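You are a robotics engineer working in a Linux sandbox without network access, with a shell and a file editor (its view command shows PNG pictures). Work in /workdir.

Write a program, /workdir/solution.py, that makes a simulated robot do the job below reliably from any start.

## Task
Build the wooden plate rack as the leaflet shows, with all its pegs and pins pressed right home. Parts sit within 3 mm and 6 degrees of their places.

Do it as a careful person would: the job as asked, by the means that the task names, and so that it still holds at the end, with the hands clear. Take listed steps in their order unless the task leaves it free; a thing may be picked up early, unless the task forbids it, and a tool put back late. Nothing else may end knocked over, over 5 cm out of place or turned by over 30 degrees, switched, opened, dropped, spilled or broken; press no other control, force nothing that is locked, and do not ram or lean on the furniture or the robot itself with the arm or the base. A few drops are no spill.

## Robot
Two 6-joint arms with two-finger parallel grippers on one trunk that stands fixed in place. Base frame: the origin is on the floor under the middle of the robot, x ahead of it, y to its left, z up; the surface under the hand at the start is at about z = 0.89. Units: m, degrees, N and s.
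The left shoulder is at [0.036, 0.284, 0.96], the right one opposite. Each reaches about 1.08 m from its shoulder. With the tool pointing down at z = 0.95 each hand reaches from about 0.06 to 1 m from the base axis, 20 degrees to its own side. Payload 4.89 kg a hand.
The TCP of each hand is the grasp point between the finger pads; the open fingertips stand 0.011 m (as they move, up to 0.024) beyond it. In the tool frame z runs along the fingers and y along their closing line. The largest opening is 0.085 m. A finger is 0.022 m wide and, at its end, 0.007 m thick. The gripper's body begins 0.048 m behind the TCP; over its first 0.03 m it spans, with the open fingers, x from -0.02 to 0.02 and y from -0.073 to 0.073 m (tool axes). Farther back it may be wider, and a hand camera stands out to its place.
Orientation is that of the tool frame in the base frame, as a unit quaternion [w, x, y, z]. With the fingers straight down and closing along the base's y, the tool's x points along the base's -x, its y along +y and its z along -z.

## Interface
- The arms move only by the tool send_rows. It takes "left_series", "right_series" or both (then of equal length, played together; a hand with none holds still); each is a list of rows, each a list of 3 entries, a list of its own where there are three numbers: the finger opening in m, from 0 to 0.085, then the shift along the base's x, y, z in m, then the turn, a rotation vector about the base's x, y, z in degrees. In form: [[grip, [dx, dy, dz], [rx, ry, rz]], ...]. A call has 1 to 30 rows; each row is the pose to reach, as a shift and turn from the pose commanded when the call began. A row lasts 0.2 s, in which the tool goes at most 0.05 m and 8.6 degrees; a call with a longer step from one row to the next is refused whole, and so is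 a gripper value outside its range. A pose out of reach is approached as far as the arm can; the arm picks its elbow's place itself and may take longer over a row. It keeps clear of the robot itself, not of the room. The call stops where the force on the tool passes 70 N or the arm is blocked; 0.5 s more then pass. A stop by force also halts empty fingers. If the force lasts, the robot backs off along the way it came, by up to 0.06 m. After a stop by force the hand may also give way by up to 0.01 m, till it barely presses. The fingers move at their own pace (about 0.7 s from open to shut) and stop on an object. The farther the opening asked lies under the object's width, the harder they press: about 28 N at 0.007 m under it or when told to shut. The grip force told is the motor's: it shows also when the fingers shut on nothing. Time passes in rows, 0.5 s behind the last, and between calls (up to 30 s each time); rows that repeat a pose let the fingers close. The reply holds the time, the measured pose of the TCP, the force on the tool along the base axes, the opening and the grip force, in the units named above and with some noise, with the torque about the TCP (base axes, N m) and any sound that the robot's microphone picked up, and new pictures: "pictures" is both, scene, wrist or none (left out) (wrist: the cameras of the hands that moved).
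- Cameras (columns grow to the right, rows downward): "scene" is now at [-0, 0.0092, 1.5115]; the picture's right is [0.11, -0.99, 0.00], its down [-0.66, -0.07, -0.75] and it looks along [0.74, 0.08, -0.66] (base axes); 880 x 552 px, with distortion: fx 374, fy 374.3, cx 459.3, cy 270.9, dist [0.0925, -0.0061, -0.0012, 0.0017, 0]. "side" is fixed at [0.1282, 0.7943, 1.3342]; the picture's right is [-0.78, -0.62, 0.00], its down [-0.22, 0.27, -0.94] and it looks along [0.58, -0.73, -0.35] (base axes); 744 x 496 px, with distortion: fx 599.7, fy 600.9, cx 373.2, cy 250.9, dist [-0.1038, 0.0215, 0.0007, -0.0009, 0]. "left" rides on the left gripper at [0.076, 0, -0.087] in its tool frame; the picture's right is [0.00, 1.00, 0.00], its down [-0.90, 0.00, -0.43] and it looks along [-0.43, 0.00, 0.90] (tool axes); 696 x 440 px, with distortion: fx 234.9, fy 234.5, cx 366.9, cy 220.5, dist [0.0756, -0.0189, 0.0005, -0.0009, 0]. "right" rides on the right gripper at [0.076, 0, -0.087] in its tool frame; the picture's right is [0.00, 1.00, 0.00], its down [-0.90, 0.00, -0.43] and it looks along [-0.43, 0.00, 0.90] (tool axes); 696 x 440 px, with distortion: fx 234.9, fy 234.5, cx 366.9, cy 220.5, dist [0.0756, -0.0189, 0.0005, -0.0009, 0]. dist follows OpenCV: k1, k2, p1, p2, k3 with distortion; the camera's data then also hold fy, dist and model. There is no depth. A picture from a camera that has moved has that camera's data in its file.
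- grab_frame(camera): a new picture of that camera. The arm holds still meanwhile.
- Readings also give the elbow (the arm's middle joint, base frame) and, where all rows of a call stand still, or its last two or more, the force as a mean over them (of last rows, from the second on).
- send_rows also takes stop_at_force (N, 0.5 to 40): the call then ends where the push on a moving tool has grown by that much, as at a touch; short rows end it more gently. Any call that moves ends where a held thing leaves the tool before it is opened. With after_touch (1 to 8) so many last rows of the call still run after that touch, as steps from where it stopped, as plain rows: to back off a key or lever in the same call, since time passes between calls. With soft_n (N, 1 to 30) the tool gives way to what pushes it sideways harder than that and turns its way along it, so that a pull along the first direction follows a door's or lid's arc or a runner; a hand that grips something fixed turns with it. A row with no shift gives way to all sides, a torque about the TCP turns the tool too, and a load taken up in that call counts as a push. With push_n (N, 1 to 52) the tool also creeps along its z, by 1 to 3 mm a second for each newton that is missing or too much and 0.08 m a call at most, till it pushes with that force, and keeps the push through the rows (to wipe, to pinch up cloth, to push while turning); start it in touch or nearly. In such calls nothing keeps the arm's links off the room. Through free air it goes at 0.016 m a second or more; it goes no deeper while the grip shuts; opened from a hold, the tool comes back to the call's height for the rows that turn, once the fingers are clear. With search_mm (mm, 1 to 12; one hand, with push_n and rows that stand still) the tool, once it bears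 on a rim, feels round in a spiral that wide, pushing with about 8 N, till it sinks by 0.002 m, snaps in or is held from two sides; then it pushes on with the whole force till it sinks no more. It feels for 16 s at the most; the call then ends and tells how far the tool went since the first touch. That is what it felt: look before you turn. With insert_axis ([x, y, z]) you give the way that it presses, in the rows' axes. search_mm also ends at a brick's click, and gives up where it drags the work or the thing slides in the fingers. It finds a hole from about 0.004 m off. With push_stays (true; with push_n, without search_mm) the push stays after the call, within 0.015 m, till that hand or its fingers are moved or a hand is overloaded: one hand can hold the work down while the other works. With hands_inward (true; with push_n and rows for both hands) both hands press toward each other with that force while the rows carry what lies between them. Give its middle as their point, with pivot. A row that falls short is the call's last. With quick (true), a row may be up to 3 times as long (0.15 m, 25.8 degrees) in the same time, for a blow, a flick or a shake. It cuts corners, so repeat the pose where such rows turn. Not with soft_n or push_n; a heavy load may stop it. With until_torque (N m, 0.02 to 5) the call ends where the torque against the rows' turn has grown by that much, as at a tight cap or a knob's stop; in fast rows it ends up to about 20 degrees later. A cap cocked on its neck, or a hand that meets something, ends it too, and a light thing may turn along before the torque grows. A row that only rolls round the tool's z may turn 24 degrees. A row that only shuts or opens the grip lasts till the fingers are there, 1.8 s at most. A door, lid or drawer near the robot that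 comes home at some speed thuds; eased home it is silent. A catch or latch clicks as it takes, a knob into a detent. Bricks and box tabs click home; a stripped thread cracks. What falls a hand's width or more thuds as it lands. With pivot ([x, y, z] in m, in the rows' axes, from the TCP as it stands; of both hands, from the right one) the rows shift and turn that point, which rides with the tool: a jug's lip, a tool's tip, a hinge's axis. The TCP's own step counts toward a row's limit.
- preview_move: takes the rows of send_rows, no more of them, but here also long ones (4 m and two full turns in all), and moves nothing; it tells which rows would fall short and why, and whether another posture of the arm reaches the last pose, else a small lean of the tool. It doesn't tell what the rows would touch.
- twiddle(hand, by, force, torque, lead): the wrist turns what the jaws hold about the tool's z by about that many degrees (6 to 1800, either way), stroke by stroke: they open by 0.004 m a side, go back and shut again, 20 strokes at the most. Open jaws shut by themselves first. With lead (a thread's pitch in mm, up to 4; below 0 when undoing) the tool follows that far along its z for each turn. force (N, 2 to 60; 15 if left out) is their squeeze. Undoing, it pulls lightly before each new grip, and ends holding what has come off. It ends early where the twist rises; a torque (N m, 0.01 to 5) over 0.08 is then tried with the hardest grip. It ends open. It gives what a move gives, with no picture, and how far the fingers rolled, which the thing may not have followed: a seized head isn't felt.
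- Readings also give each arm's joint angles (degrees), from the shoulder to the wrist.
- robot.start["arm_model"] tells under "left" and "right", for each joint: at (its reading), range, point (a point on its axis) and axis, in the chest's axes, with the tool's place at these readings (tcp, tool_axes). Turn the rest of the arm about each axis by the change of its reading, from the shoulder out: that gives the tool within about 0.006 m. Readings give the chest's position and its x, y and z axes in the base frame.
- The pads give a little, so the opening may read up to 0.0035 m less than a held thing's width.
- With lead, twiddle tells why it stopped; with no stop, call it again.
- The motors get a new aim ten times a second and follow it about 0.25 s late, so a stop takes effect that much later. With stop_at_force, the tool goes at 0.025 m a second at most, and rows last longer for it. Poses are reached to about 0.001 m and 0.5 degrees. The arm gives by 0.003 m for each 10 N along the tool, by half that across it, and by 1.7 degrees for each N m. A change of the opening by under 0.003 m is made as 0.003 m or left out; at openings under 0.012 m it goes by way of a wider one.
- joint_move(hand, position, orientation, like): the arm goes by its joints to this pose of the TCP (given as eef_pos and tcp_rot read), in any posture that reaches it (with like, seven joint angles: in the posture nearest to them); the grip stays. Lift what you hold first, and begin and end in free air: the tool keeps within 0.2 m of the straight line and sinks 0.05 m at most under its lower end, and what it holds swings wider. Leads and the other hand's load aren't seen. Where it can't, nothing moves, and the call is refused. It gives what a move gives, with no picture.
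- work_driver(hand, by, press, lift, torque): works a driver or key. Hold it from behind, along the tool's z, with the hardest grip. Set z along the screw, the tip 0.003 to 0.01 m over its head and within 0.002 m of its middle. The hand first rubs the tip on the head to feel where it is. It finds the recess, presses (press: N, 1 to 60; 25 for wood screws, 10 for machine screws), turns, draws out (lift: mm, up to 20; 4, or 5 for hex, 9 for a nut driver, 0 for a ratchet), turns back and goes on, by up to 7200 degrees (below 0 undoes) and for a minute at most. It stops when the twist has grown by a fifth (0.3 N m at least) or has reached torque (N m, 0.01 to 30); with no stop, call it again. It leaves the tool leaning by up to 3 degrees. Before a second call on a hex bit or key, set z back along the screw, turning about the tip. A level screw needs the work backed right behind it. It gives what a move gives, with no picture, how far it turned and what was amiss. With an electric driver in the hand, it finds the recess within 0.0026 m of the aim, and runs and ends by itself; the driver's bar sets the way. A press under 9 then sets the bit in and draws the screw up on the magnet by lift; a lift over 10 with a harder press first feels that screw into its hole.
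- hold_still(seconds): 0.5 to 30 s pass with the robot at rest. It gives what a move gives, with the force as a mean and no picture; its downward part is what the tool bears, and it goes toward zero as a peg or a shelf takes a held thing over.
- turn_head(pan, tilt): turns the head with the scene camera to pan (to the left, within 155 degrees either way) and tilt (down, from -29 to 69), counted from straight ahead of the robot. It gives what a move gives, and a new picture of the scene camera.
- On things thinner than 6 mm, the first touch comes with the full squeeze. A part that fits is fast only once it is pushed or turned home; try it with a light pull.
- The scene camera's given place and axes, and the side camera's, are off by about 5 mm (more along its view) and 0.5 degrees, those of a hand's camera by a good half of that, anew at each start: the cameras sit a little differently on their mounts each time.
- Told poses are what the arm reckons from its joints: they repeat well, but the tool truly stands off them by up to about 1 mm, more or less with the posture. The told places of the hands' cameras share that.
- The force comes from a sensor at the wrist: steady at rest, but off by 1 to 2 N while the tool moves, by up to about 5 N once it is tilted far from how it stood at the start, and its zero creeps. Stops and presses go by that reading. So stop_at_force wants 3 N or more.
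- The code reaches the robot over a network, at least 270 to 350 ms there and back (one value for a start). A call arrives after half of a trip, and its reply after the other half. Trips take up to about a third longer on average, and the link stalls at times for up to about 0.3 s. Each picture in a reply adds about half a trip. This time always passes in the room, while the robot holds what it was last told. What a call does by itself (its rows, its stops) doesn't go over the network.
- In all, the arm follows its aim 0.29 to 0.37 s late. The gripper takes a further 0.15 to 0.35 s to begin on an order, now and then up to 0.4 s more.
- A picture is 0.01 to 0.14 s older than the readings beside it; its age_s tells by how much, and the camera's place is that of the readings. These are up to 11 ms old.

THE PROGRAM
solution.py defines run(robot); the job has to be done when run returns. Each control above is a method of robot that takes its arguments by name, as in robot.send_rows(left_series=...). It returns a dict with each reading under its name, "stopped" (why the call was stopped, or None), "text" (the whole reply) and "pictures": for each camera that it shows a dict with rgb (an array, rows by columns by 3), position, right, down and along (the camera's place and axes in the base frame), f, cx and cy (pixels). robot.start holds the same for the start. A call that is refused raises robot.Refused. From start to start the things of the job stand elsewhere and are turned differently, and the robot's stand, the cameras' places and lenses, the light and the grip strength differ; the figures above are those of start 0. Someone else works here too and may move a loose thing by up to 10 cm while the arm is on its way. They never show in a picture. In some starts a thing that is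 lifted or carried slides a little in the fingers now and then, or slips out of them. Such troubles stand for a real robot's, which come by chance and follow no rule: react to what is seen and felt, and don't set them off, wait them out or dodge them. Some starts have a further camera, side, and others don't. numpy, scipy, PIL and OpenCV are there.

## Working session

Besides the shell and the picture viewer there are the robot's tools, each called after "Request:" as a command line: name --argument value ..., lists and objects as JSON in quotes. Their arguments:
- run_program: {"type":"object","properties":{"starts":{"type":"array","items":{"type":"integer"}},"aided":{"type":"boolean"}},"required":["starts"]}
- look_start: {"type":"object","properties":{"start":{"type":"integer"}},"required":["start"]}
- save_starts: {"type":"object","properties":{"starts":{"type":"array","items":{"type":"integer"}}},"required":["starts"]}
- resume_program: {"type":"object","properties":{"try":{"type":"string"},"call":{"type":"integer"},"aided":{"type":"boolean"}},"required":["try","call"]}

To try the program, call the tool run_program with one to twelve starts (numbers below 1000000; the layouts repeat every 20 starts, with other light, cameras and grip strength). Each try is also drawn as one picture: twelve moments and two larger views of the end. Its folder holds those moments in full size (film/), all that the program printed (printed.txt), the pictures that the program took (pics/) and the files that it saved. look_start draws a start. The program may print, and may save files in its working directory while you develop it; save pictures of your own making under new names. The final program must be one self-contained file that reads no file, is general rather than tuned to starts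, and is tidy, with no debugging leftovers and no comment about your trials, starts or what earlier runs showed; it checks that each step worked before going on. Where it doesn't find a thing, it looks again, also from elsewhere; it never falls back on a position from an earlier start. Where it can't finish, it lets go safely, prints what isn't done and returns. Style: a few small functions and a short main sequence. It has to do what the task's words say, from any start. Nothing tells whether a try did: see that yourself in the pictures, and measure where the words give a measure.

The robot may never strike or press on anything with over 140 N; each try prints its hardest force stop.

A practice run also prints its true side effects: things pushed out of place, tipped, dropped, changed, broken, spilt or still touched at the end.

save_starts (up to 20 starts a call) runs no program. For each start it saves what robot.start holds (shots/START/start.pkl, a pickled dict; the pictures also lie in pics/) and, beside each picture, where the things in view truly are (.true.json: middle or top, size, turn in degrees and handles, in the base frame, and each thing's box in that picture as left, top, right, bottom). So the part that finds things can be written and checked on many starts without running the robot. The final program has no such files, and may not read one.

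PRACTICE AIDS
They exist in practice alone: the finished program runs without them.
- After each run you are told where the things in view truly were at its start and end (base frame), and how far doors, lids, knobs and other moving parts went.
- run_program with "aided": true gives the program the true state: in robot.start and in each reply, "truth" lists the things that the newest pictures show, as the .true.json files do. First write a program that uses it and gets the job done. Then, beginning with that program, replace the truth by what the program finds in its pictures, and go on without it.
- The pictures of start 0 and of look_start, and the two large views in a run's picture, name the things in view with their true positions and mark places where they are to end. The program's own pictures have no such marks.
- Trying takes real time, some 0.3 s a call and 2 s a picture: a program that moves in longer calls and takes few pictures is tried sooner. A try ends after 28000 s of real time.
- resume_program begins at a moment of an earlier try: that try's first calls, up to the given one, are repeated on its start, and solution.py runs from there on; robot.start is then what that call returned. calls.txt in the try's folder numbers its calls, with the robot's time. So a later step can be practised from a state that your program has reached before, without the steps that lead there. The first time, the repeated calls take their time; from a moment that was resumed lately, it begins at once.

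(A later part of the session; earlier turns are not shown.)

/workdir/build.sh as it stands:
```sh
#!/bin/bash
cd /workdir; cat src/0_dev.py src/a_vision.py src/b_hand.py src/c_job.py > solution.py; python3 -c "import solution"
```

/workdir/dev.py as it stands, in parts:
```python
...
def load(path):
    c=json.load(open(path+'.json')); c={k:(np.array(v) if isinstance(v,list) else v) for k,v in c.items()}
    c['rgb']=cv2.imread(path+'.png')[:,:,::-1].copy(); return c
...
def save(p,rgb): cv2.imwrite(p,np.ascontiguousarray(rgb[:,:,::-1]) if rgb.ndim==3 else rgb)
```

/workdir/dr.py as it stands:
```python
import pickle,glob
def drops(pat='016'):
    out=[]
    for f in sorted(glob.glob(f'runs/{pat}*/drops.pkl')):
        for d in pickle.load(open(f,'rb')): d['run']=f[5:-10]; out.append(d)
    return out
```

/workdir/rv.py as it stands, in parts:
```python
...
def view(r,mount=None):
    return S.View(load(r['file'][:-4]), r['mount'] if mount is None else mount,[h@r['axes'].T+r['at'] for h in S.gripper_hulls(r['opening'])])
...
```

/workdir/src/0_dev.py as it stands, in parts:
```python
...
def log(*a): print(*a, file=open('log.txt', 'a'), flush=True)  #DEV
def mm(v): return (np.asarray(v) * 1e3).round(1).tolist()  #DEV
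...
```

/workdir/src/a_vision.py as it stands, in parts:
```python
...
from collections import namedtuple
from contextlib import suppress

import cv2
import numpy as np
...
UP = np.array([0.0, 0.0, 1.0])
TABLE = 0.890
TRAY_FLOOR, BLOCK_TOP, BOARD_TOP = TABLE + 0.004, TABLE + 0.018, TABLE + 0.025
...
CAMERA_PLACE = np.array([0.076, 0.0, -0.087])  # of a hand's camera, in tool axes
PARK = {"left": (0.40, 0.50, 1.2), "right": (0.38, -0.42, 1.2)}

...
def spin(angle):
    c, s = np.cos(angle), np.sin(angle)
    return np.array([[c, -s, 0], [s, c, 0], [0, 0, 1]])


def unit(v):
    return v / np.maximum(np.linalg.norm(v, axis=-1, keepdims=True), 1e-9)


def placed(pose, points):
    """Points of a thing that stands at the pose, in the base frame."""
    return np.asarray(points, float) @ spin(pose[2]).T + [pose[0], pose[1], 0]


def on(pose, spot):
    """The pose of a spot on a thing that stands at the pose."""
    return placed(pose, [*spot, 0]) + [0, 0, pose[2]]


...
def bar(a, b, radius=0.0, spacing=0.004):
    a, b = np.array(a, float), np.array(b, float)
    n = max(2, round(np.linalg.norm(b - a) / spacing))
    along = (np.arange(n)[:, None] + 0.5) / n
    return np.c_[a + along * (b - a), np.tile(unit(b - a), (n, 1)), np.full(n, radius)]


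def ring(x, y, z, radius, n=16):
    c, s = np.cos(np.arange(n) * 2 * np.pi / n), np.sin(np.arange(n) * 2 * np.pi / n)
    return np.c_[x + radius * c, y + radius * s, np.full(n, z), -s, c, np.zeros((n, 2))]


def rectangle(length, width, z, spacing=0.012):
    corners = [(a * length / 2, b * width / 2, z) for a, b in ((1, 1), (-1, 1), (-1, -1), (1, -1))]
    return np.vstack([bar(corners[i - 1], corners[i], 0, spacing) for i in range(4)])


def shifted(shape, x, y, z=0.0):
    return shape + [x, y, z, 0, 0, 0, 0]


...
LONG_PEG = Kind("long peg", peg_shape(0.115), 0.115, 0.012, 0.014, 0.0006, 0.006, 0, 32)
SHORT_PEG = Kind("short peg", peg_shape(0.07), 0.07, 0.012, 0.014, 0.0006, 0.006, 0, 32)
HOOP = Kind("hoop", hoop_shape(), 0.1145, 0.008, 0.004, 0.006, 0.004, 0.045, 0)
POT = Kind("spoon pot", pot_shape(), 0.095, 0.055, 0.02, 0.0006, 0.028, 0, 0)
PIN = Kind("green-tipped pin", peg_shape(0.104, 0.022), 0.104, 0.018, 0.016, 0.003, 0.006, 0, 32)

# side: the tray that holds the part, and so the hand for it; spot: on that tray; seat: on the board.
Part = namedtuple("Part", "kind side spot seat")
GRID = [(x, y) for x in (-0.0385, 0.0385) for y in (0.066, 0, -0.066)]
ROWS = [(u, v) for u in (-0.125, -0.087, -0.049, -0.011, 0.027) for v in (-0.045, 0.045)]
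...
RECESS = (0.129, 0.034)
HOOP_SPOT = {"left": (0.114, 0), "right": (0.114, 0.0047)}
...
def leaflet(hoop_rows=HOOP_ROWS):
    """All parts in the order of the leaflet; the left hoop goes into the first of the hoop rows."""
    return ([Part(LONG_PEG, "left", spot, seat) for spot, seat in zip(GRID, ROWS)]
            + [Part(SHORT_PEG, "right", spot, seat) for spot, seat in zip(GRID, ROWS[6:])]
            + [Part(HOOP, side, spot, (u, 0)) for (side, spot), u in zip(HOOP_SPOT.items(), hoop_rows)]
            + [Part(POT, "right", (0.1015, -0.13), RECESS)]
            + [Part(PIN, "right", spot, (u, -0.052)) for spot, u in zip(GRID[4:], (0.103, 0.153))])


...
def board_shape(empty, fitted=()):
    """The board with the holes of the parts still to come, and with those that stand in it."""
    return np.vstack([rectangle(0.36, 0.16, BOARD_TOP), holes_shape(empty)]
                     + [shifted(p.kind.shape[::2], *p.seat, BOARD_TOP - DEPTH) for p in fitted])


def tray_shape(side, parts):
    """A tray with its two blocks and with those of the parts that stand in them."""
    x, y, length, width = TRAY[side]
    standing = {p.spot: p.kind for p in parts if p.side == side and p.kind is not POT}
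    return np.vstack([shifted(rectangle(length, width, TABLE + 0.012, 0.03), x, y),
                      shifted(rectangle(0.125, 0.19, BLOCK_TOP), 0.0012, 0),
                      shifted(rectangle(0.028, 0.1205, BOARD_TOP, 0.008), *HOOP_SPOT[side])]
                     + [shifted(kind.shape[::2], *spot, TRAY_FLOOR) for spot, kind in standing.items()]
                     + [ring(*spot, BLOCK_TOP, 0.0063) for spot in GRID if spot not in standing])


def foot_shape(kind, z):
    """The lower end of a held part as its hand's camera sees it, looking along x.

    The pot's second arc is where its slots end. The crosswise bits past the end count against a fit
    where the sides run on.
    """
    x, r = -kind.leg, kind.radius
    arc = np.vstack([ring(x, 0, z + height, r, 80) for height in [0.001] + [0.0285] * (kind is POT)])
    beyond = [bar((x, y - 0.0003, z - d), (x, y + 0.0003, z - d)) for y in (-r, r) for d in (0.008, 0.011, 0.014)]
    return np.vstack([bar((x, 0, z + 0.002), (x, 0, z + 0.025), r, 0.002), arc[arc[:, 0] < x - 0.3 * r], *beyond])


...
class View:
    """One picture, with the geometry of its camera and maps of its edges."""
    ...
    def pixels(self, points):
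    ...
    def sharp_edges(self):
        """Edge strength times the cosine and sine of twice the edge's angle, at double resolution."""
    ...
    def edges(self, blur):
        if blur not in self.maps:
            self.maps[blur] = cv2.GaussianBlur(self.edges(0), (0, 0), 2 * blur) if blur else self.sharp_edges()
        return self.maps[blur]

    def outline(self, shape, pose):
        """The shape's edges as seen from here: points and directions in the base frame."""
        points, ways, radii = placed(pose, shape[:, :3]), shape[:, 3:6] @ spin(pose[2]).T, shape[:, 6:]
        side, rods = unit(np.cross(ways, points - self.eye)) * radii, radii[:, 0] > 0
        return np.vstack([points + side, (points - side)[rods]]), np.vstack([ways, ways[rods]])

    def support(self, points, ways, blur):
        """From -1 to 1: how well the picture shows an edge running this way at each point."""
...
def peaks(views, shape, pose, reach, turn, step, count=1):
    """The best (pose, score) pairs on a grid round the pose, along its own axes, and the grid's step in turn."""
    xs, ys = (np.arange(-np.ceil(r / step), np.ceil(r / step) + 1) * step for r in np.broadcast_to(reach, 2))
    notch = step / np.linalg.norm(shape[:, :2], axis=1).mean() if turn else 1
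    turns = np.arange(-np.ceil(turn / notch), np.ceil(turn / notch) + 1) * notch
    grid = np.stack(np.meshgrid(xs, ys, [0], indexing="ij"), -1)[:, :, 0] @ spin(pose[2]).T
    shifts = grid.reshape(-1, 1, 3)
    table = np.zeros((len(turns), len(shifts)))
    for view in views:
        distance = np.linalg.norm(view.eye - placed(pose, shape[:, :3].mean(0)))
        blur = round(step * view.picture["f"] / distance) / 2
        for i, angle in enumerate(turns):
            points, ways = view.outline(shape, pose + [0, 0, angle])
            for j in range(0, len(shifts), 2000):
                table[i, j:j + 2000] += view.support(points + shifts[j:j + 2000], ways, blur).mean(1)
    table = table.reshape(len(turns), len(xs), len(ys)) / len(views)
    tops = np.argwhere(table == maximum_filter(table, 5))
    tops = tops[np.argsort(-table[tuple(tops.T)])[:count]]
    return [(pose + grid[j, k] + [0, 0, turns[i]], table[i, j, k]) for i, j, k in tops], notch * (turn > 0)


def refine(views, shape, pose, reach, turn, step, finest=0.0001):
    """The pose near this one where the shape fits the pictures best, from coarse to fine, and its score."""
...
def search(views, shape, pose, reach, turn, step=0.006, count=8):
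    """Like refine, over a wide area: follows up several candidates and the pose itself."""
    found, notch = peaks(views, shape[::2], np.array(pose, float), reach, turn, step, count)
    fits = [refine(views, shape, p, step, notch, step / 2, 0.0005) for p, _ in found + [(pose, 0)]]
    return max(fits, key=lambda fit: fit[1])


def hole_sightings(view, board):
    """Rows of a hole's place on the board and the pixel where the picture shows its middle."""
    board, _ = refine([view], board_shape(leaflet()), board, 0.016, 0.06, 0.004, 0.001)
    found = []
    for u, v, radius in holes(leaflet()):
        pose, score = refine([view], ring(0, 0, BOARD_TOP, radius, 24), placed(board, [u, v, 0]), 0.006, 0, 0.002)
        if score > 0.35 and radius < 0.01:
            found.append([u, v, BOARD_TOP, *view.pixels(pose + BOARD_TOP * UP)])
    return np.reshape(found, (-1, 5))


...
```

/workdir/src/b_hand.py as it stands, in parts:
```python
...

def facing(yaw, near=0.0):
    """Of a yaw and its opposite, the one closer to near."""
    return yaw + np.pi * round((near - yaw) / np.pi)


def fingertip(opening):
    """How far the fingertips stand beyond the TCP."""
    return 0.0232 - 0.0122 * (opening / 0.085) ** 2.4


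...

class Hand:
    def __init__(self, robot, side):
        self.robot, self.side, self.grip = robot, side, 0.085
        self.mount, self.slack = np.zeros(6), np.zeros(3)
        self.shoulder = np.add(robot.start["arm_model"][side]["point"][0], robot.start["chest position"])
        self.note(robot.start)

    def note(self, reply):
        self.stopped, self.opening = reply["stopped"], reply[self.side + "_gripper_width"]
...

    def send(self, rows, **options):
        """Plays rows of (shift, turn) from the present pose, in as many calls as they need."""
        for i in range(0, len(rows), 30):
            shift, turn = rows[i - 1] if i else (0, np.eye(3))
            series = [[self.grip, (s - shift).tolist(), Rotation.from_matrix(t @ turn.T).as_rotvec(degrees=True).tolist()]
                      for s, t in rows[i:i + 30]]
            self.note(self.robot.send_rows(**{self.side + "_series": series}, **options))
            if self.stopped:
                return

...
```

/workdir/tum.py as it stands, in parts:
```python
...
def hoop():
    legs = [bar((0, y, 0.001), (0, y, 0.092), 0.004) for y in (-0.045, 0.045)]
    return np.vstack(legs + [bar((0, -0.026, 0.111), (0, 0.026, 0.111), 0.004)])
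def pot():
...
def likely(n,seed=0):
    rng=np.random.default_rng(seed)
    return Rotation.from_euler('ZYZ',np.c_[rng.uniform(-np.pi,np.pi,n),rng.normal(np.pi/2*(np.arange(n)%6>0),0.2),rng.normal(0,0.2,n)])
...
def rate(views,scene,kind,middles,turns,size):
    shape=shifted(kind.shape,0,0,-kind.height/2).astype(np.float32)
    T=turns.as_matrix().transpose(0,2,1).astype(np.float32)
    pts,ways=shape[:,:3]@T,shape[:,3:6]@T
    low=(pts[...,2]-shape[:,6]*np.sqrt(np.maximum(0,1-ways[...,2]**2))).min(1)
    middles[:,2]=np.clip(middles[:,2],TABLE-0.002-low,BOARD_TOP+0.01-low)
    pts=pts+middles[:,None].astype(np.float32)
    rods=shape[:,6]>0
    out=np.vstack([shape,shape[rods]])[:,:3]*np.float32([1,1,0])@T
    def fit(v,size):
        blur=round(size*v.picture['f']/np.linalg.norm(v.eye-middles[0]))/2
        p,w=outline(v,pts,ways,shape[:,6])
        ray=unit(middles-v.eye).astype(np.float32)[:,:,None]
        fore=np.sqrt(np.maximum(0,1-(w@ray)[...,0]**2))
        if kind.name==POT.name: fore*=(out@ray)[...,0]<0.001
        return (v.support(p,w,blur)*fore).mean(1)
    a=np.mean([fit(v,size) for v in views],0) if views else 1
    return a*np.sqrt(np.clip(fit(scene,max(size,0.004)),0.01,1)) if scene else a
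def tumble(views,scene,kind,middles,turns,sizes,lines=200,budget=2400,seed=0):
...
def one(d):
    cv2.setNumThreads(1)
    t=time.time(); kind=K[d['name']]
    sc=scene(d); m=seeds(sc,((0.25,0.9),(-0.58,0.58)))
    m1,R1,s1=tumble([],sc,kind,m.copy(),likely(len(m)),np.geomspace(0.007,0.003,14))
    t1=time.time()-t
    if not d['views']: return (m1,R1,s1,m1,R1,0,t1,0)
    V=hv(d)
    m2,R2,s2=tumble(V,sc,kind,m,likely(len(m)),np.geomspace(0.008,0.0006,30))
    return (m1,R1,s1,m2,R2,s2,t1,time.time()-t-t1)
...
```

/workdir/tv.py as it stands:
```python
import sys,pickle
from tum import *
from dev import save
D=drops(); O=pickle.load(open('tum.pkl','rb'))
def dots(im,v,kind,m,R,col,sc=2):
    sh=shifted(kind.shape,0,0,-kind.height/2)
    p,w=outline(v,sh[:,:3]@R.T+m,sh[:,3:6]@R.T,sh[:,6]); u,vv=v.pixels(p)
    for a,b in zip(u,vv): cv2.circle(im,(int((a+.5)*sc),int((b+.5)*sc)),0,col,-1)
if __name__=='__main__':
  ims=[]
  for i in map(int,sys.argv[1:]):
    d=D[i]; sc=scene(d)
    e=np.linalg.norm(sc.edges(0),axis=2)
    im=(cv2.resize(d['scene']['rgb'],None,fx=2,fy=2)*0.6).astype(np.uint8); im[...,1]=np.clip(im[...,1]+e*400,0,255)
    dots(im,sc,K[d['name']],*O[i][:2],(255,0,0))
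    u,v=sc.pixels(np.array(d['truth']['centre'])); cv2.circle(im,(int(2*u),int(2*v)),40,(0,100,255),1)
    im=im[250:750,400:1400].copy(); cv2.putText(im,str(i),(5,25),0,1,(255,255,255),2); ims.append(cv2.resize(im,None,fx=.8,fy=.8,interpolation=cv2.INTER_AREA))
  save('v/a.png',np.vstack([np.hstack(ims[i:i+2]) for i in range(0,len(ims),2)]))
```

View /workdir/v/a.png

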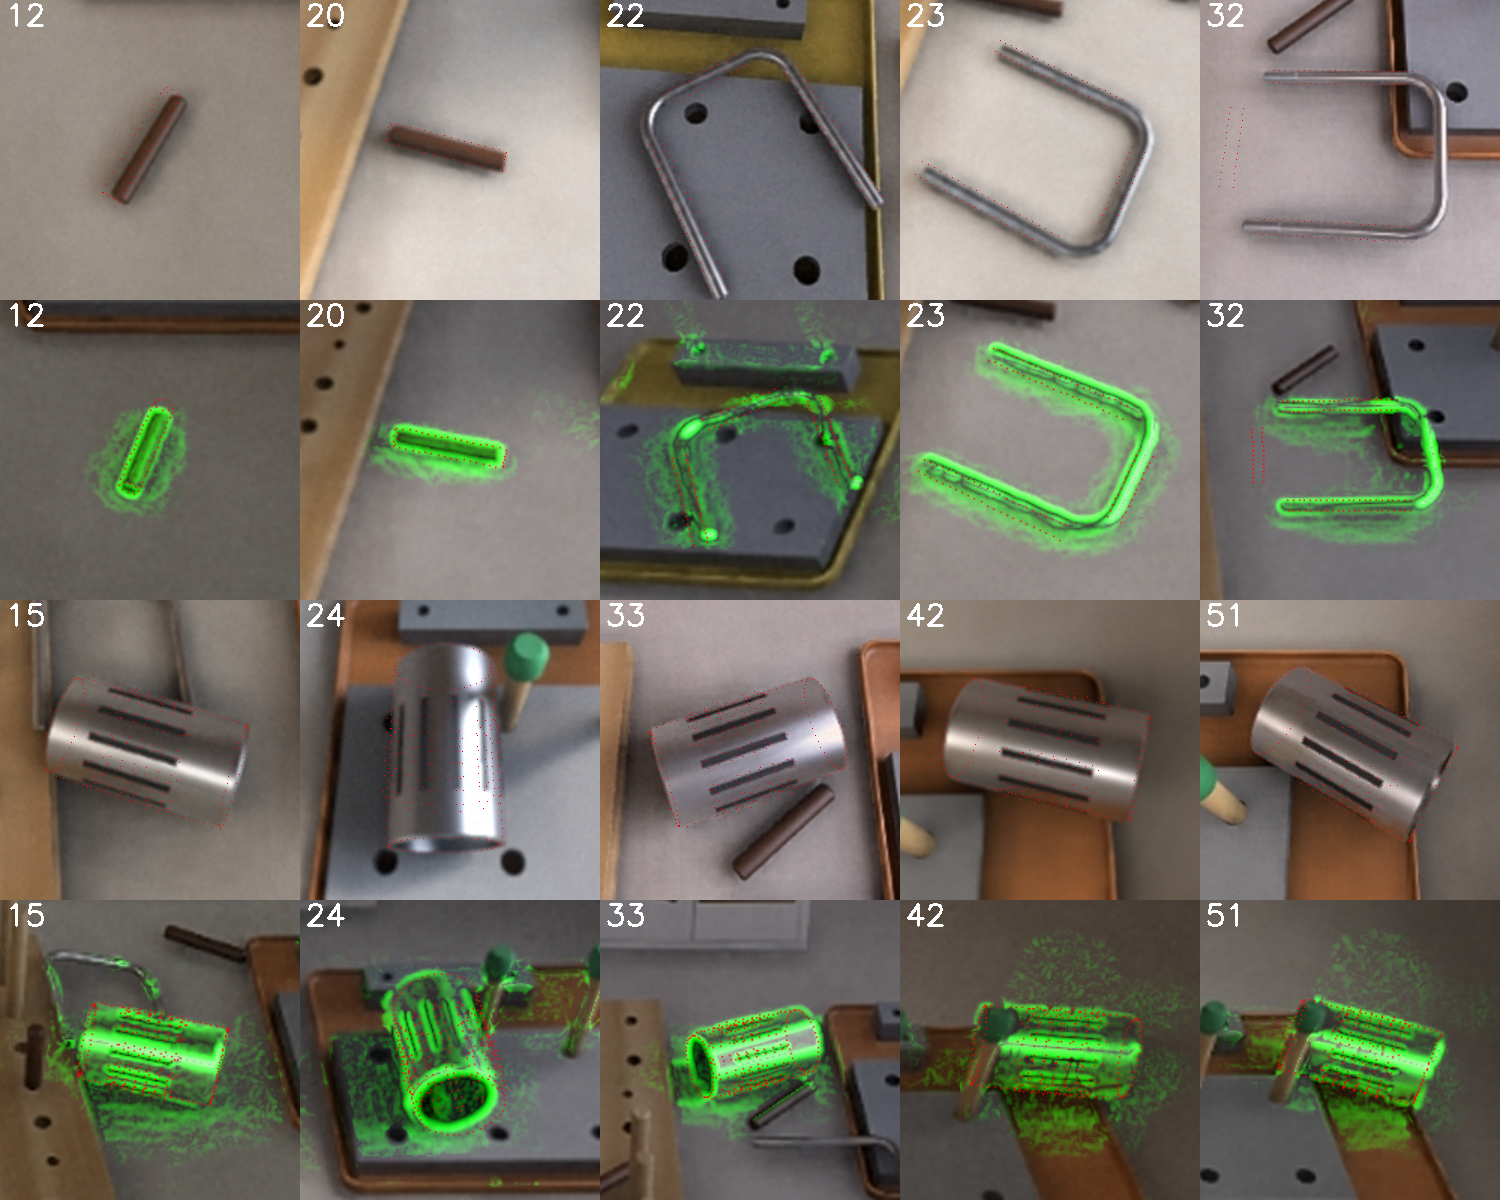

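```bash
cd /workdir && python3 - <<'E'
s=open('tum.py').read()
s=s.replace("""    a=np.mean([fit(v,size) for v in views],0) if views else 1
    return a*np.sqrt(np.clip(fit(scene,max(size,0.004)),0.01,1)) if scene else a""","""    a=np.mean([fit(v,size) for v in views],0)
    return a*np.clip(fit(scene,max(size,0.007))/(0.08 if kind.name==POT.name else 0.15),0.1,1) if scene else a""")
s=s.replace("tumble([],sc,kind,m.copy()","tumble([sc],None,kind,m.copy()")
s=s.replace("""    m2,R2,s2=tumble(V,sc,kind,m,likely(len(m)),np.geomspace(0.008,0.0006,30))""","""    m2,R2,s2=tumble(V,sc,kind,m,likely(len(m)),np.geomspace(0.008,0.001,20))
    m2,R2,s2=tumble(V,sc,kind,m2+np.random.default_rng(0).normal(size=m.shape)*0.008,likely(len(m),1),np.geomspace(0.005,0.0005,24))""")
s=s.replace("""    return np.vstack(legs + [bar((0, -0.026, 0.111), (0, 0.026, 0.111), 0.004)])""","""    return np.vstack(legs + [bar((0, -0.026, 0.111), (0, 0.026, 0.111), 0.004)]+[ring(0,y,0,0.0035,6) for y in (-.045,.045)])""")
open('tum.py','w').write(s)
E
export OMP_NUM_THREADS=1 OPENBLAS_NUM_THREADS=1; time python3 tum.py; python3 - <<'E'
from tv import *
for i,d in enumerate(D):
    if d['truth'] and d['views']:
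        m,R=O[i][3:5]; e=m-d['truth']['centre']
        if 'hoop' in d['name']: print(i,mm(e),'in part',mm(e@R), d['truth']['centre'])
E
```

```text
2 10 short  e1 948 s1 0.08 | e2 947.9 s2 0.00 tilt 62/90 1 0 <<<
4 10 hoop e1 3 s1 0.29 | e2 4.1 s2 0.37 tilt 92/90 2 11 <<<
6 10 spoon  e1 29 s1 0.16 | e2 3.9 s2 0.09 tilt 1/0 3 20 <<<
13 2 hoop e1 3 s1 0.28 | e2 3.2 s2 0.39 tilt 105/106 2 8 <<<
14 2 hoop e1 33 s1 0.16 | e2 6.7 s2 0.24 tilt 89/90 1 8 <<<
22 4 hoop e1 150 s1 0.22 | e2 5.0 s2 0.22 tilt 91/90 1 8 <<<
23 4 hoop e1 7 s1 0.30 | e2 7.3 s2 0.35 tilt 91/90 2 8 <<<
31 5 hoop e1 9 s1 0.24 | e2 3.3 s2 0.30 tilt 79/77 1 8 <<<
35 5 green- e1 114 s1 0.21 | e2 1.2 s2 0.38 tilt 91/94 1 4 
40 6 hoop e1 6 s1 0.25 | e2 4.9 s2 0.36 tilt 78/78 1 8 <<<
41 6 hoop e1 3 s1 0.29 | e2 7.0 s2 0.36 tilt 91/90 2 8 <<<
50 7 hoop e1 3 s1 0.34 | e2 3.5 s2 0.42 tilt 90/90 2 9 <<<
51 7 spoon  e1 16 s1 0.15 | e2 3.3 s2 0.21 tilt 85/85 3 20 <<<
4 [0.1, 3.5, 2.1] in part [-2.7, 1.6, -2.5] [0.667, 0.091, 0.912]
5 [-0.1, 0.2, 0.8] in part [-0.8, 0.2, -0.0] [0.599, -0.045, 0.919]
13 [1.6, 2.8, -0.2] in part [1.0, -1.0, -2.9] [0.709, 0.144, 0.909]
14 [-1.5, 3.4, -5.6] in part [6.0, 2.6, -1.2] [0.696, -0.123, 0.907]
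22 [-0.7, -0.5, -4.9] in part [4.9, 0.4, -0.8] [0.585, 0.348, 0.912]
23 [-1.2, 7.2, 0.4] in part [-0.3, -4.4, -5.8] [0.414, -0.055, 0.894]
31 [1.5, 1.3, 2.6] in part [-2.8, 1.5, -0.6] [0.637, 0.136, 0.91]
32 [-0.1, 1.1, -0.1] in part [-0.1, -0.2, -1.0] [0.473, -0.168, 0.904]
40 [3.3, 3.1, -1.7] in part [0.9, 3.7, -3.0] [0.663, 0.199, 0.912]
41 [6.1, 3.1, 1.5] in part [-1.3, 4.3, -5.4] [0.656, -0.044, 0.894]
49 [0.3, -1.6, 0.1] in part [-0.3, -0.8, -1.3] [0.483, -0.07, 0.9]
50 [2.3, 1.6, 2.1] in part [-2.1, 2.8, 0.4] [0.307, -0.119, 0.894]
real	3m47.979s
user	6m57.642s
sys	0m22.962s
```

```bash
cd /workdir && python3 - <<'E'
from dev import *
import pickle,solution as S
from scipy.spatial.transform import Rotation
import glob
out=[]
for st in (0,3):
    s=pickle.load(open(f'shots/{st}/start.pkl','rb'))
    for cam in ('side','scene'):
        if cam not in s['pictures']: continue
        p=s['pictures'][cam]; v=S.View(p)
        at=np.array(s['left_eef_pos']); ax=Rotation.from_quat(np.roll(s['left_tcp_rot'],-1)).as_matrix()
        sc=4 if cam=='scene' else 2
        im=cv2.resize(p['rgb'],None,fx=sc,fy=sc,interpolation=cv2.INTER_CUBIC); im=(255*(im/255)**0.55).astype(np.uint8)
        def box(x0,x1,y,z0,z1,col):
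            c=np.array([[x,yy,z] for x in (x0,x1) for yy in (-y,y) for z in (z0,z1)])@ax.T+at
            u,w=v.pixels(c); P=np.c_[u+.5,w+.5]*sc
            for i in range(8):
                for b in (1,2,4):
                    if not i&b: cv2.line(im,tuple(P[i].astype(int)),tuple(P[i|b].astype(int)),col,1)
        box(0.055,0.1,0.025,-0.115,-0.075,(255,0,0)); box(-0.02,0.02,0.073,-0.078,-0.048,(0,255,0)); box(-0.04,0.04,0.04,-0.2,-0.085,(0,0,255))
        u,w=v.pixels(at+[0,0,0.07]); u=int(u*sc); w=int(w*sc)
        out.append(np.pad(im,((300,300),(300,300),(0,0)))[w:w+600,u+50:u+550])
save('v/a.png',np.hstack(out[:3]))
E
```

```text
(no output)
```

View /workdir/v/a.png

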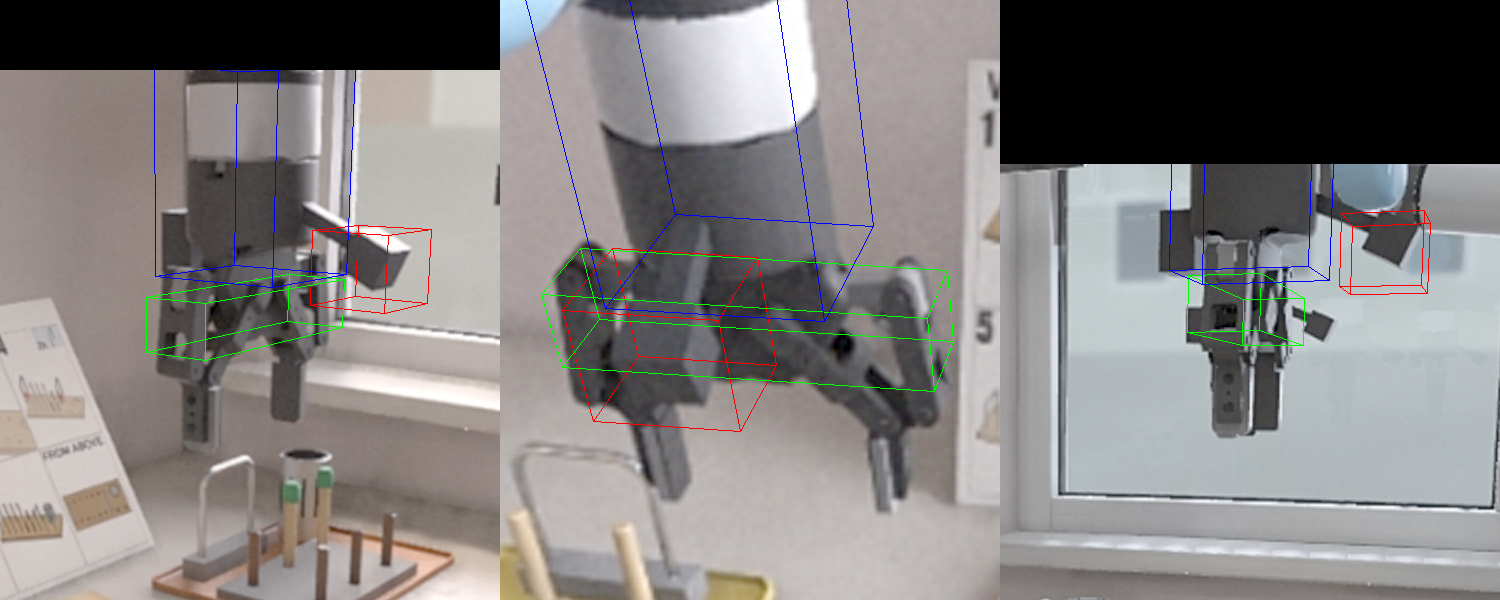

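```bash
cd /workdir && python3 - <<'E'
s=open('src/a_vision.py').read()
s=s.replace('''def shifted(shape, x, y, z=0.0):''','''def slab(length, width, z):
    return np.vstack([bar((-length / 2, y, z), (length / 2, y, z), 0, 0.008)
                      for y in np.linspace(-width / 2, width / 2, round(width / 0.008))] + [rectangle(length, width, z, 0.008)])


def shifted(shape, x, y, z=0.0):''')
s=s.replace('''# side: the tray that holds the part, and so the hand for it; spot: on that tray; seat: on the board.
Part = namedtuple("Part", "kind side spot seat")''','''# side: the hand that fits the part; tray: the one that holds it; spot: on that tray; seat: on the board.
Part = namedtuple("Part", "kind side tray spot seat")''')
s=s.replace('''    return ([Part(LONG_PEG, "left", spot, seat) for spot, seat in zip(GRID, ROWS)]
            + [Part(SHORT_PEG, "right", spot, seat) for spot, seat in zip(GRID, ROWS[6:])]
            + [Part(HOOP, side, spot, (u, 0)) for (side, spot), u in zip(HOOP_SPOT.items(), hoop_rows)]
            + [Part(POT, "right", (0.1015, -0.13), RECESS)]
            + [Part(PIN, "right", spot, (u, -0.052)) for spot, u in zip(GRID[4:], (0.103, 0.153))])''','''    steps = ([(LONG_PEG, "left", spot, seat) for spot, seat in zip(GRID, ROWS)]
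             + [(SHORT_PEG, "right", spot, seat) for spot, seat in zip(GRID, ROWS[6:])]
             + [(HOOP, side, spot, (u, 0)) for (side, spot), u in zip(HOOP_SPOT.items(), hoop_rows)]
             + [(POT, "right", (0.1015, -0.13), RECESS)]
             + [(PIN, "right", spot, (u, -0.052)) for spot, u in zip(GRID[4:], (0.103, 0.153))])
    return [Part(kind, side, side, spot, seat) for kind, side, spot, seat in steps]''')
s=s.replace("if p.side == side and p.kind is not POT}","if p.tray == side and p.kind is not POT}")
s=s.replace('''def foot_shape(kind, z):''','''def whole_shape(kind):
    """A part that is out of its hole, about its middle."""
    legs, r = {-kind.leg, kind.leg}, kind.radius
    feet = [bar((0, y, 0.001), (0, y, 0.024), r) for y in legs] + [ring(0, y, 0, r - 0.0005, 40 if r > 0.01 else 8) for y in legs]
    slots = [bar((x, y, 0.0285), (x, y, 0.074), 0.002, 0.007) for x, y in ring(0, 0, 0, r, 12)[:, :2] if kind is POT]
    return shifted(np.vstack([kind.shape, *feet, *slots]), 0, 0, -kind.height / 2)


def foot_shape(kind, z):''')
s=s.replace('''    def outline(self, shape, pose):
        """The shape's edges as seen from here: points and directions in the base frame."""
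        points, ways, radii = placed(pose, shape[:, :3]), shape[:, 3:6] @ spin(pose[2]).T, shape[:, 6:]
        side, rods = unit(np.cross(ways, points - self.eye)) * radii, radii[:, 0] > 0
        return np.vstack([points + side, (points - side)[rods]]), np.vstack([ways, ways[rods]])
''','''    def keep_changes(self, before):
        """Drops the edges that an earlier picture from the same place has too."""
        now, then = self.sharp_edges(), View(before).sharp_edges()
        shared = np.clip((now * then).sum(2) / ((now * now).sum(2) + 1e-6), 0, 1)
        gap = abs(cv2.GaussianBlur(self.picture["rgb"].astype(np.float32) - before["rgb"], (0, 0), 1)).max(2)
        changed = cv2.resize(cv2.dilate(np.clip(gap / 8 - 0.7, 0, 1), None), None, fx=2, fy=2)
        self.maps = {0: now * (changed * (1 - shared))[..., None]}

    def blur(self, step, place):
        """The blur, in pixels, that suits a search in these steps near the place."""
        return round(step * self.picture["f"] / np.linalg.norm(self.eye - place)) / 2

    def outline(self, shape, origin, axes):
        """The edges of a shape, at one pose or at many, as seen from here: points and directions in the base frame."""
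        points, ways = (shape[:, i:i + 3] @ np.swapaxes(axes, -1, -2) for i in (0, 3))
        points, rods = points + origin[..., None, :], shape[:, 6] > 0
        side = unit(np.cross(ways, points - self.eye)) * shape[:, 6:]
        return np.concatenate([points + side, (points - side)[..., rods, :]], -2), np.concatenate([ways, ways[..., rods, :]], -2)
''')
s=s.replace('''        distance = np.linalg.norm(view.eye - placed(pose, shape[:, :3].mean(0)))
        blur = round(step * view.picture["f"] / distance) / 2
''','''        blur = view.blur(step, placed(pose, shape[:, :3].mean(0)))
''')
s=s.replace("view.outline(shape, pose + [0, 0, angle])","view.outline(shape, pose * [1, 1, 0], spin(pose[2] + angle))")
s=s.replace('''def hole_sightings(view, board):''','''def busy_places(view):
    """Random places just above the table, mostly where the picture has edges."""
    grid = np.mgrid[0.25:0.9:0.004, -0.58:0.58:0.004, TABLE + 0.01:TABLE + 0.07:0.025].T.reshape(-1, 870, 3)
    u, v = view.pixels(grid.astype(np.float32))
    busy = cv2.remap(cv2.blur(np.linalg.norm(view.edges(0), axis=2), (31, 31)), 2 * u, 2 * v, cv2.INTER_NEAREST)
    weights = busy.ravel().astype(float).clip(1e-6)
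    return RANDOM.choice(grid.reshape(-1, 3), GUESSES, p=weights / weights.sum())


def loose_fit(view, shape, middles, axes, step):
    """How well the picture shows the shape at each of many poses; an edge counts by the length that is seen of it."""
    points, ways = view.outline(shape, middles, axes)
    along = (ways @ unit(middles - view.eye)[..., None])[..., 0]
    return (view.support(points, ways, view.blur(step, middles.mean(0))) * np.sqrt(1.001 - along ** 2)).mean(1)


def locate(views, changes, shape, middles, taken):
    """The middle, axes and score of a part that lies or stands anyhow: random poses are bred from coarse to fine.

    A pose counts only where the view of the changes, if there is one, bears it out, and off the places that are taken.
    """
    def rate(step):
        axes = turns.as_matrix()
        low = (shape[:, :3] @ axes[:, 2].T - shape[:, 6:] * np.sqrt(1.001 - (shape[:, 3:6] @ axes[:, 2].T) ** 2)).min(0)
        middles[:, 2] = np.clip(middles[:, 2], TABLE - 0.002 - low, BOARD_TOP + 0.01 - low)
        scores = np.mean([loose_fit(view, shape, middles, axes, step) for view in views], axis=0)
        if changes:
            scores *= np.clip(loose_fit(changes, shape, middles, axes, 0.007) / 0.12, 0.1, 1)
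        return scores * (cdist(middles, taken).min(axis=1) > 0.015)

    lying = np.arange(len(middles)) % 6 > 0
    angles = RANDOM.normal(0, [10, 0.2, 0.2], (len(middles), 3)) + np.outer(lying, [0, np.pi / 2, 0])
    middles, turns = middles.copy(), Rotation.from_euler("ZYZ", angles)
    scores = rate(0.007)
    for step, lines in zip(np.geomspace(0.007, 0.0006, 26), np.geomspace(200, 3, 26).astype(int)):
        brood = 2400 // lines
        parents, rank = np.repeat(np.argsort(-scores)[:lines], brood), np.tile(np.arange(brood), lines)[:, None]
        size = step * RANDOM.lognormal(-0.3, 0.8, rank.shape) * (rank > 0)
        shift, turn = size * RANDOM.normal(size=(2, len(rank), 3)) * (RANDOM.random((2, len(rank), 1)) < 0.7)
        flip = Rotation.from_rotvec((rank % 8 == 7) * [np.pi, 0, 0])
        middles, turns = middles[parents] + shift, Rotation.from_rotvec(turn / 0.05) * turns[parents] * flip
        scores = rate(step)
        best = scores.reshape(lines, brood).argmax(axis=1) + brood * np.arange(lines)
        middles, turns, scores = middles[best], turns[best], scores[best]
    best = scores.argmax()
    return middles[best], turns[best].as_matrix(), scores[best]


def hole_sightings(view, board):''')
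s=s.replace("from scipy.spatial.transform","from scipy.spatial.distance import cdist\nfrom scipy.spatial.transform")
s=s.replace('''PARK = {"left"''','''MEETING = np.array([0.5, 0.0, 1.1])            # where one hand passes a part to the other
RANDOM, GUESSES = np.random.default_rng(0), 15000
PARK = {"left"''')
s=s.replace('''    grid = np.mgrid[0.25:0.9:0.004, -0.58:0.58:0.004, TABLE + 0.01:TABLE + 0.07:0.025].T.reshape(-1, 870, 3)
''','''    grid = np.vstack(np.mgrid[0.25:0.9:0.004, -0.58:0.58:0.004, TABLE + 0.01:TABLE + 0.07:0.025].T)
''')
open('src/a_vision.py','w').write(s)

s=open('src/b_hand.py').read()
s=s.replace('''def facing(yaw''','''def bearing(axes):
    """The yaw and tilt that give these tool axes."""
    tilt = unit(np.cross(axes[:, 2], UP)) * np.arccos(np.clip(-axes[2, 2], -1, 1))
    level = Rotation.from_rotvec(-tilt).as_matrix() @ axes
    return {"yaw": np.arctan2(-level[0, 1], level[1, 1]), "tilt": tilt}


def facing(yaw''')
s=s.replace('''class Hand:''','''def clearance(place, axes, opening, obstacles):
    """The least gap between the gripper, on its way along its z to this pose, and rows of a place and a radius."""
    x, y, z = ((obstacles[:, :3] - place) @ axes).T
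    pad, tip = opening / 2, fingertip(opening)
    boxes = [(0, 0.014, pad + 0.011, tip), (0, 0.022, pad + 0.033, tip - 0.035), (0, 0.023, 0.073, -0.04),
             (0, 0.043, 0.043, -0.075), (0.07, 0.03, 0.02, -0.08)]  # middle in x, half sizes in x and y, front
    return min((np.max([abs(x - middle) - wide, abs(y) - long, z - front], axis=0) - obstacles[:, 3]).min()
               for middle, wide, long, front in boxes)


def grips(kind, middle, axes):
    """Ways to grip a loose part, as (place, tool axes, crosswise): at its top, or across its lower half."""
    flips = [np.eye(3), np.diag([1, -1, -1])][:1 + (kind is LONG_PEG or kind is SHORT_PEG)]
    for flip, roll in product(flips, np.arange(0, 2 * np.pi, np.pi if kind is HOOP else np.pi / 12)):
        x, y, z = (axes @ flip @ spin(roll)).T
        yield middle + (kind.height / 2 - kind.bite) * z, np.column_stack([y, x, -z]), False
        for height, leg in product(np.arange(0.01, kind.height - kind.bite - 0.038, 0.007), {-kind.leg, kind.leg}):
            place = middle + (height - kind.height / 2) * z + leg * y + (0.002 - fingertip(kind.width)) * x
            yield place, np.column_stack([-z, y, x]), True


class Hand:''')
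s=s.replace('''    def send(self, rows''','''    def reaches(self, place, axes):
        turn = Rotation.from_matrix(axes @ self.axes.T).as_rotvec(degrees=True)
        row = [self.grip, (place - self.at).tolist(), turn.tolist()]
        return "fall short" not in self.robot.preview_move(**{self.side + "_series": [row]})["text"]

    def send(self, rows''')
open('src/b_hand.py','w').write(s)
s=open('src/a_vision.py').read()
s=s.replace("from contextlib import suppress\n","from contextlib import suppress\nfrom itertools import product\n")
open('src/a_vision.py','w').write(s)
E
./build.sh; cat > tum2.py <<'E'
import numpy as np,cv2,sys,time,pickle
import solution as S
from solution import *
from dr import drops
K={k.name:k for k in (LONG_PEG,SHORT_PEG,HOOP,POT,PIN)}
def hv(d): return [View(p,m,h) for p,m,h in d['views']]
def scene(d):
    sc=View(d['scene'])
    seen,_=refine([sc],board_shape(leaflet()),d['board'],0.02,0.03,0.004)
    sc.eye[:2]+=(d['board']-seen)[:2]; sc.keep_changes(d['before'])
    return sc
def one(d):
    cv2.setNumThreads(1)
    t=time.time(); kind=K[d['name']]; sh=whole_shape(kind)
    taken=np.array([t['centre'] for t in d['all'] if t is not d['truth'] and 'board' not in t['name']])
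    sc=scene(d); m=busy_places(sc)
    m1,R1,s1=locate([sc],None,sh,m,taken)
    t1=time.time()-t
    if not d['views']: return (m1,R1,s1,m1,R1,0,t1,0)
    V=hv(d)
    m2,R2,s2=locate(V,sc,sh,m,taken)
    m2,R2,s2=locate(V,sc,sh,RANDOM.normal(m2,0.008,(GUESSES,3)),taken)
    return (m1,R1,s1,m2,R2,s2,t1,time.time()-t-t1)
if __name__=='__main__':
    from multiprocessing import Pool
    D=drops(); I=[i for i,d in enumerate(D) if len(sys.argv)<2 or sys.argv[1] in d['name']]
    with Pool() as p: O=p.map(one,[D[i] for i in I],1)
    old=pickle.load(open('tum.pkl','rb'))
    for i,(m1,R1,s1,m2,R2,s2,t1,t2) in zip(I,O):
        d=D[i]; c=np.array(d['truth']['centre']) if d['truth'] else np.zeros(3)
        tilt=np.degrees(np.arccos(R2[2,2])); flip=R2[:,2]@old[i][4][:,2]<0 and 'peg' not in d['name']
        if np.linalg.norm(m2-c)>0.003 or np.linalg.norm(m1-c)>0.07 or s2<0.27 or flip or len(sys.argv)>1: print(i,d['run'][9:],d['name'][:6],'e1 %.0f s1 %.2f | e2 %.1f s2 %.2f tilt %.0f/%s'%(np.linalg.norm(m1-c)*1e3,s1,np.linalg.norm(m2-c)*1e3,s2,tilt,d['truth'] and d['truth']['tilt']),'%.0f %.0f'%(t1,t2), 'FLIP'*bool(flip))
    pickle.dump(dict(zip(I,O)),open('tum2.pkl','wb'))
E
export OMP_NUM_THREADS=1 OPENBLAS_NUM_THREADS=1; time python3 tum2.py
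```

```text
2 10 short  e1 939 s1 0.09 | e2 938.9 s2 0.00 tilt 101/90 1 0 
4 10 hoop e1 32 s1 0.35 | e2 4.2 s2 0.34 tilt 92/90 2 10 
6 10 spoon  e1 33 s1 0.26 | e2 2.8 s2 0.14 tilt 1/0 4 20 
13 2 hoop e1 2 s1 0.32 | e2 3.1 s2 0.35 tilt 105/106 2 9 
14 2 hoop e1 32 s1 0.18 | e2 6.6 s2 0.27 tilt 89/90 2 8 
15 2 spoon  e1 7 s1 0.31 | e2 0.6 s2 0.25 tilt 89/90 3 19 
22 4 hoop e1 149 s1 0.26 | e2 5.0 s2 0.24 tilt 92/90 2 9 
23 4 hoop e1 6 s1 0.36 | e2 7.2 s2 0.34 tilt 91/90 2 9 
24 4 spoon  e1 11 s1 0.22 | e2 4.5 s2 0.20 tilt 89/90 4 21 
31 5 hoop e1 6 s1 0.26 | e2 3.0 s2 0.27 tilt 79/77 2 9 
32 5 hoop e1 17 s1 0.34 | e2 1.1 s2 0.26 tilt 82/83 2 8 
35 5 green- e1 117 s1 0.23 | e2 0.8 s2 0.42 tilt 92/94 1 4 
36 6 long p e1 15 s1 0.20 | e2 2.6 s2 0.25 tilt 91/90 1 5 
39 6 short  e1 43 s1 0.36 | e2 1.0 s2 0.17 tilt 0/0 1 4 
40 6 hoop e1 7 s1 0.28 | e2 5.4 s2 0.32 tilt 79/78 2 8 
41 6 hoop e1 1 s1 0.34 | e2 7.0 s2 0.33 tilt 91/90 2 8 
49 7 hoop e1 6 s1 0.29 | e2 4.5 s2 0.29 tilt 90/90 2 8 
50 7 hoop e1 2 s1 0.46 | e2 3.5 s2 0.41 tilt 90/90 2 9 
real	3m50.756s
user	7m10.939s
sys	0m16.511s
```

```bash
cd /workdir && python3 - <<'E'
import glob,re,numpy as np,collections
S=collections.defaultdict(list)
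for f in glob.glob('runs/01[1-4]*/log.txt'):
    for l in open(f):
        m=re.match(r'(.*) tray .* part \[0, 0\] (\S+) slack',l)
        if m: S[m[1]].append(float(m[2]))
for k,v in S.items(): print(k,len(v),np.sort(v)[:12],np.median(v))
from tum2 import *
D=drops()
for d in D:
    if ('pot' in d['name'] or 'pin' in d['name']) and d['views']:
        v=hv(d)[1]; p=on(d['trays']['right'],(0.1015,-0.13))
        if np.linalg.norm(p[:2]-d['truth']['centre'][:2])<0.25:
            pose,s=search([v],shifted(POT.shape,0,0,TRAY_FLOOR),p,0.12,0); print(d['run'],d['name'],'%.2f'%s,end=' | ')
E
```

```text
long peg 129 [0.38 0.39 0.39 0.4  0.4  0.41 0.41 0.42 0.42 0.42 0.42 0.42] 0.48
short peg 88 [0.41 0.41 0.41 0.42 0.42 0.42 0.42 0.42 0.43 0.43 0.43 0.44] 0.48
hoop 40 [0.28 0.29 0.29 0.3  0.3  0.31 0.31 0.31 0.33 0.33 0.33 0.33] 0.34
spoon pot 22 [0.46 0.46 0.48 0.49 0.49 0.49 0.49 0.5  0.5  0.5  0.5  0.51] 0.505
green-tipped pin 55 [0.04 0.04 0.04 0.04 0.04 0.04 0.06 0.06 0.06 0.06 0.07 0.07] 0.4
016_start10 spoon pot 0.18 | 016_start2 green-tipped pin 0.07 | 016_start4 spoon pot 0.18 | 016_start4 green-tipped pin 0.17 | 016_start5 green-tipped pin 0.12 | 016_start6 spoon pot 0.15 | 016_start7 spoon pot 0.18 | 016_start7 green-tipped pin 0.19 | 
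```

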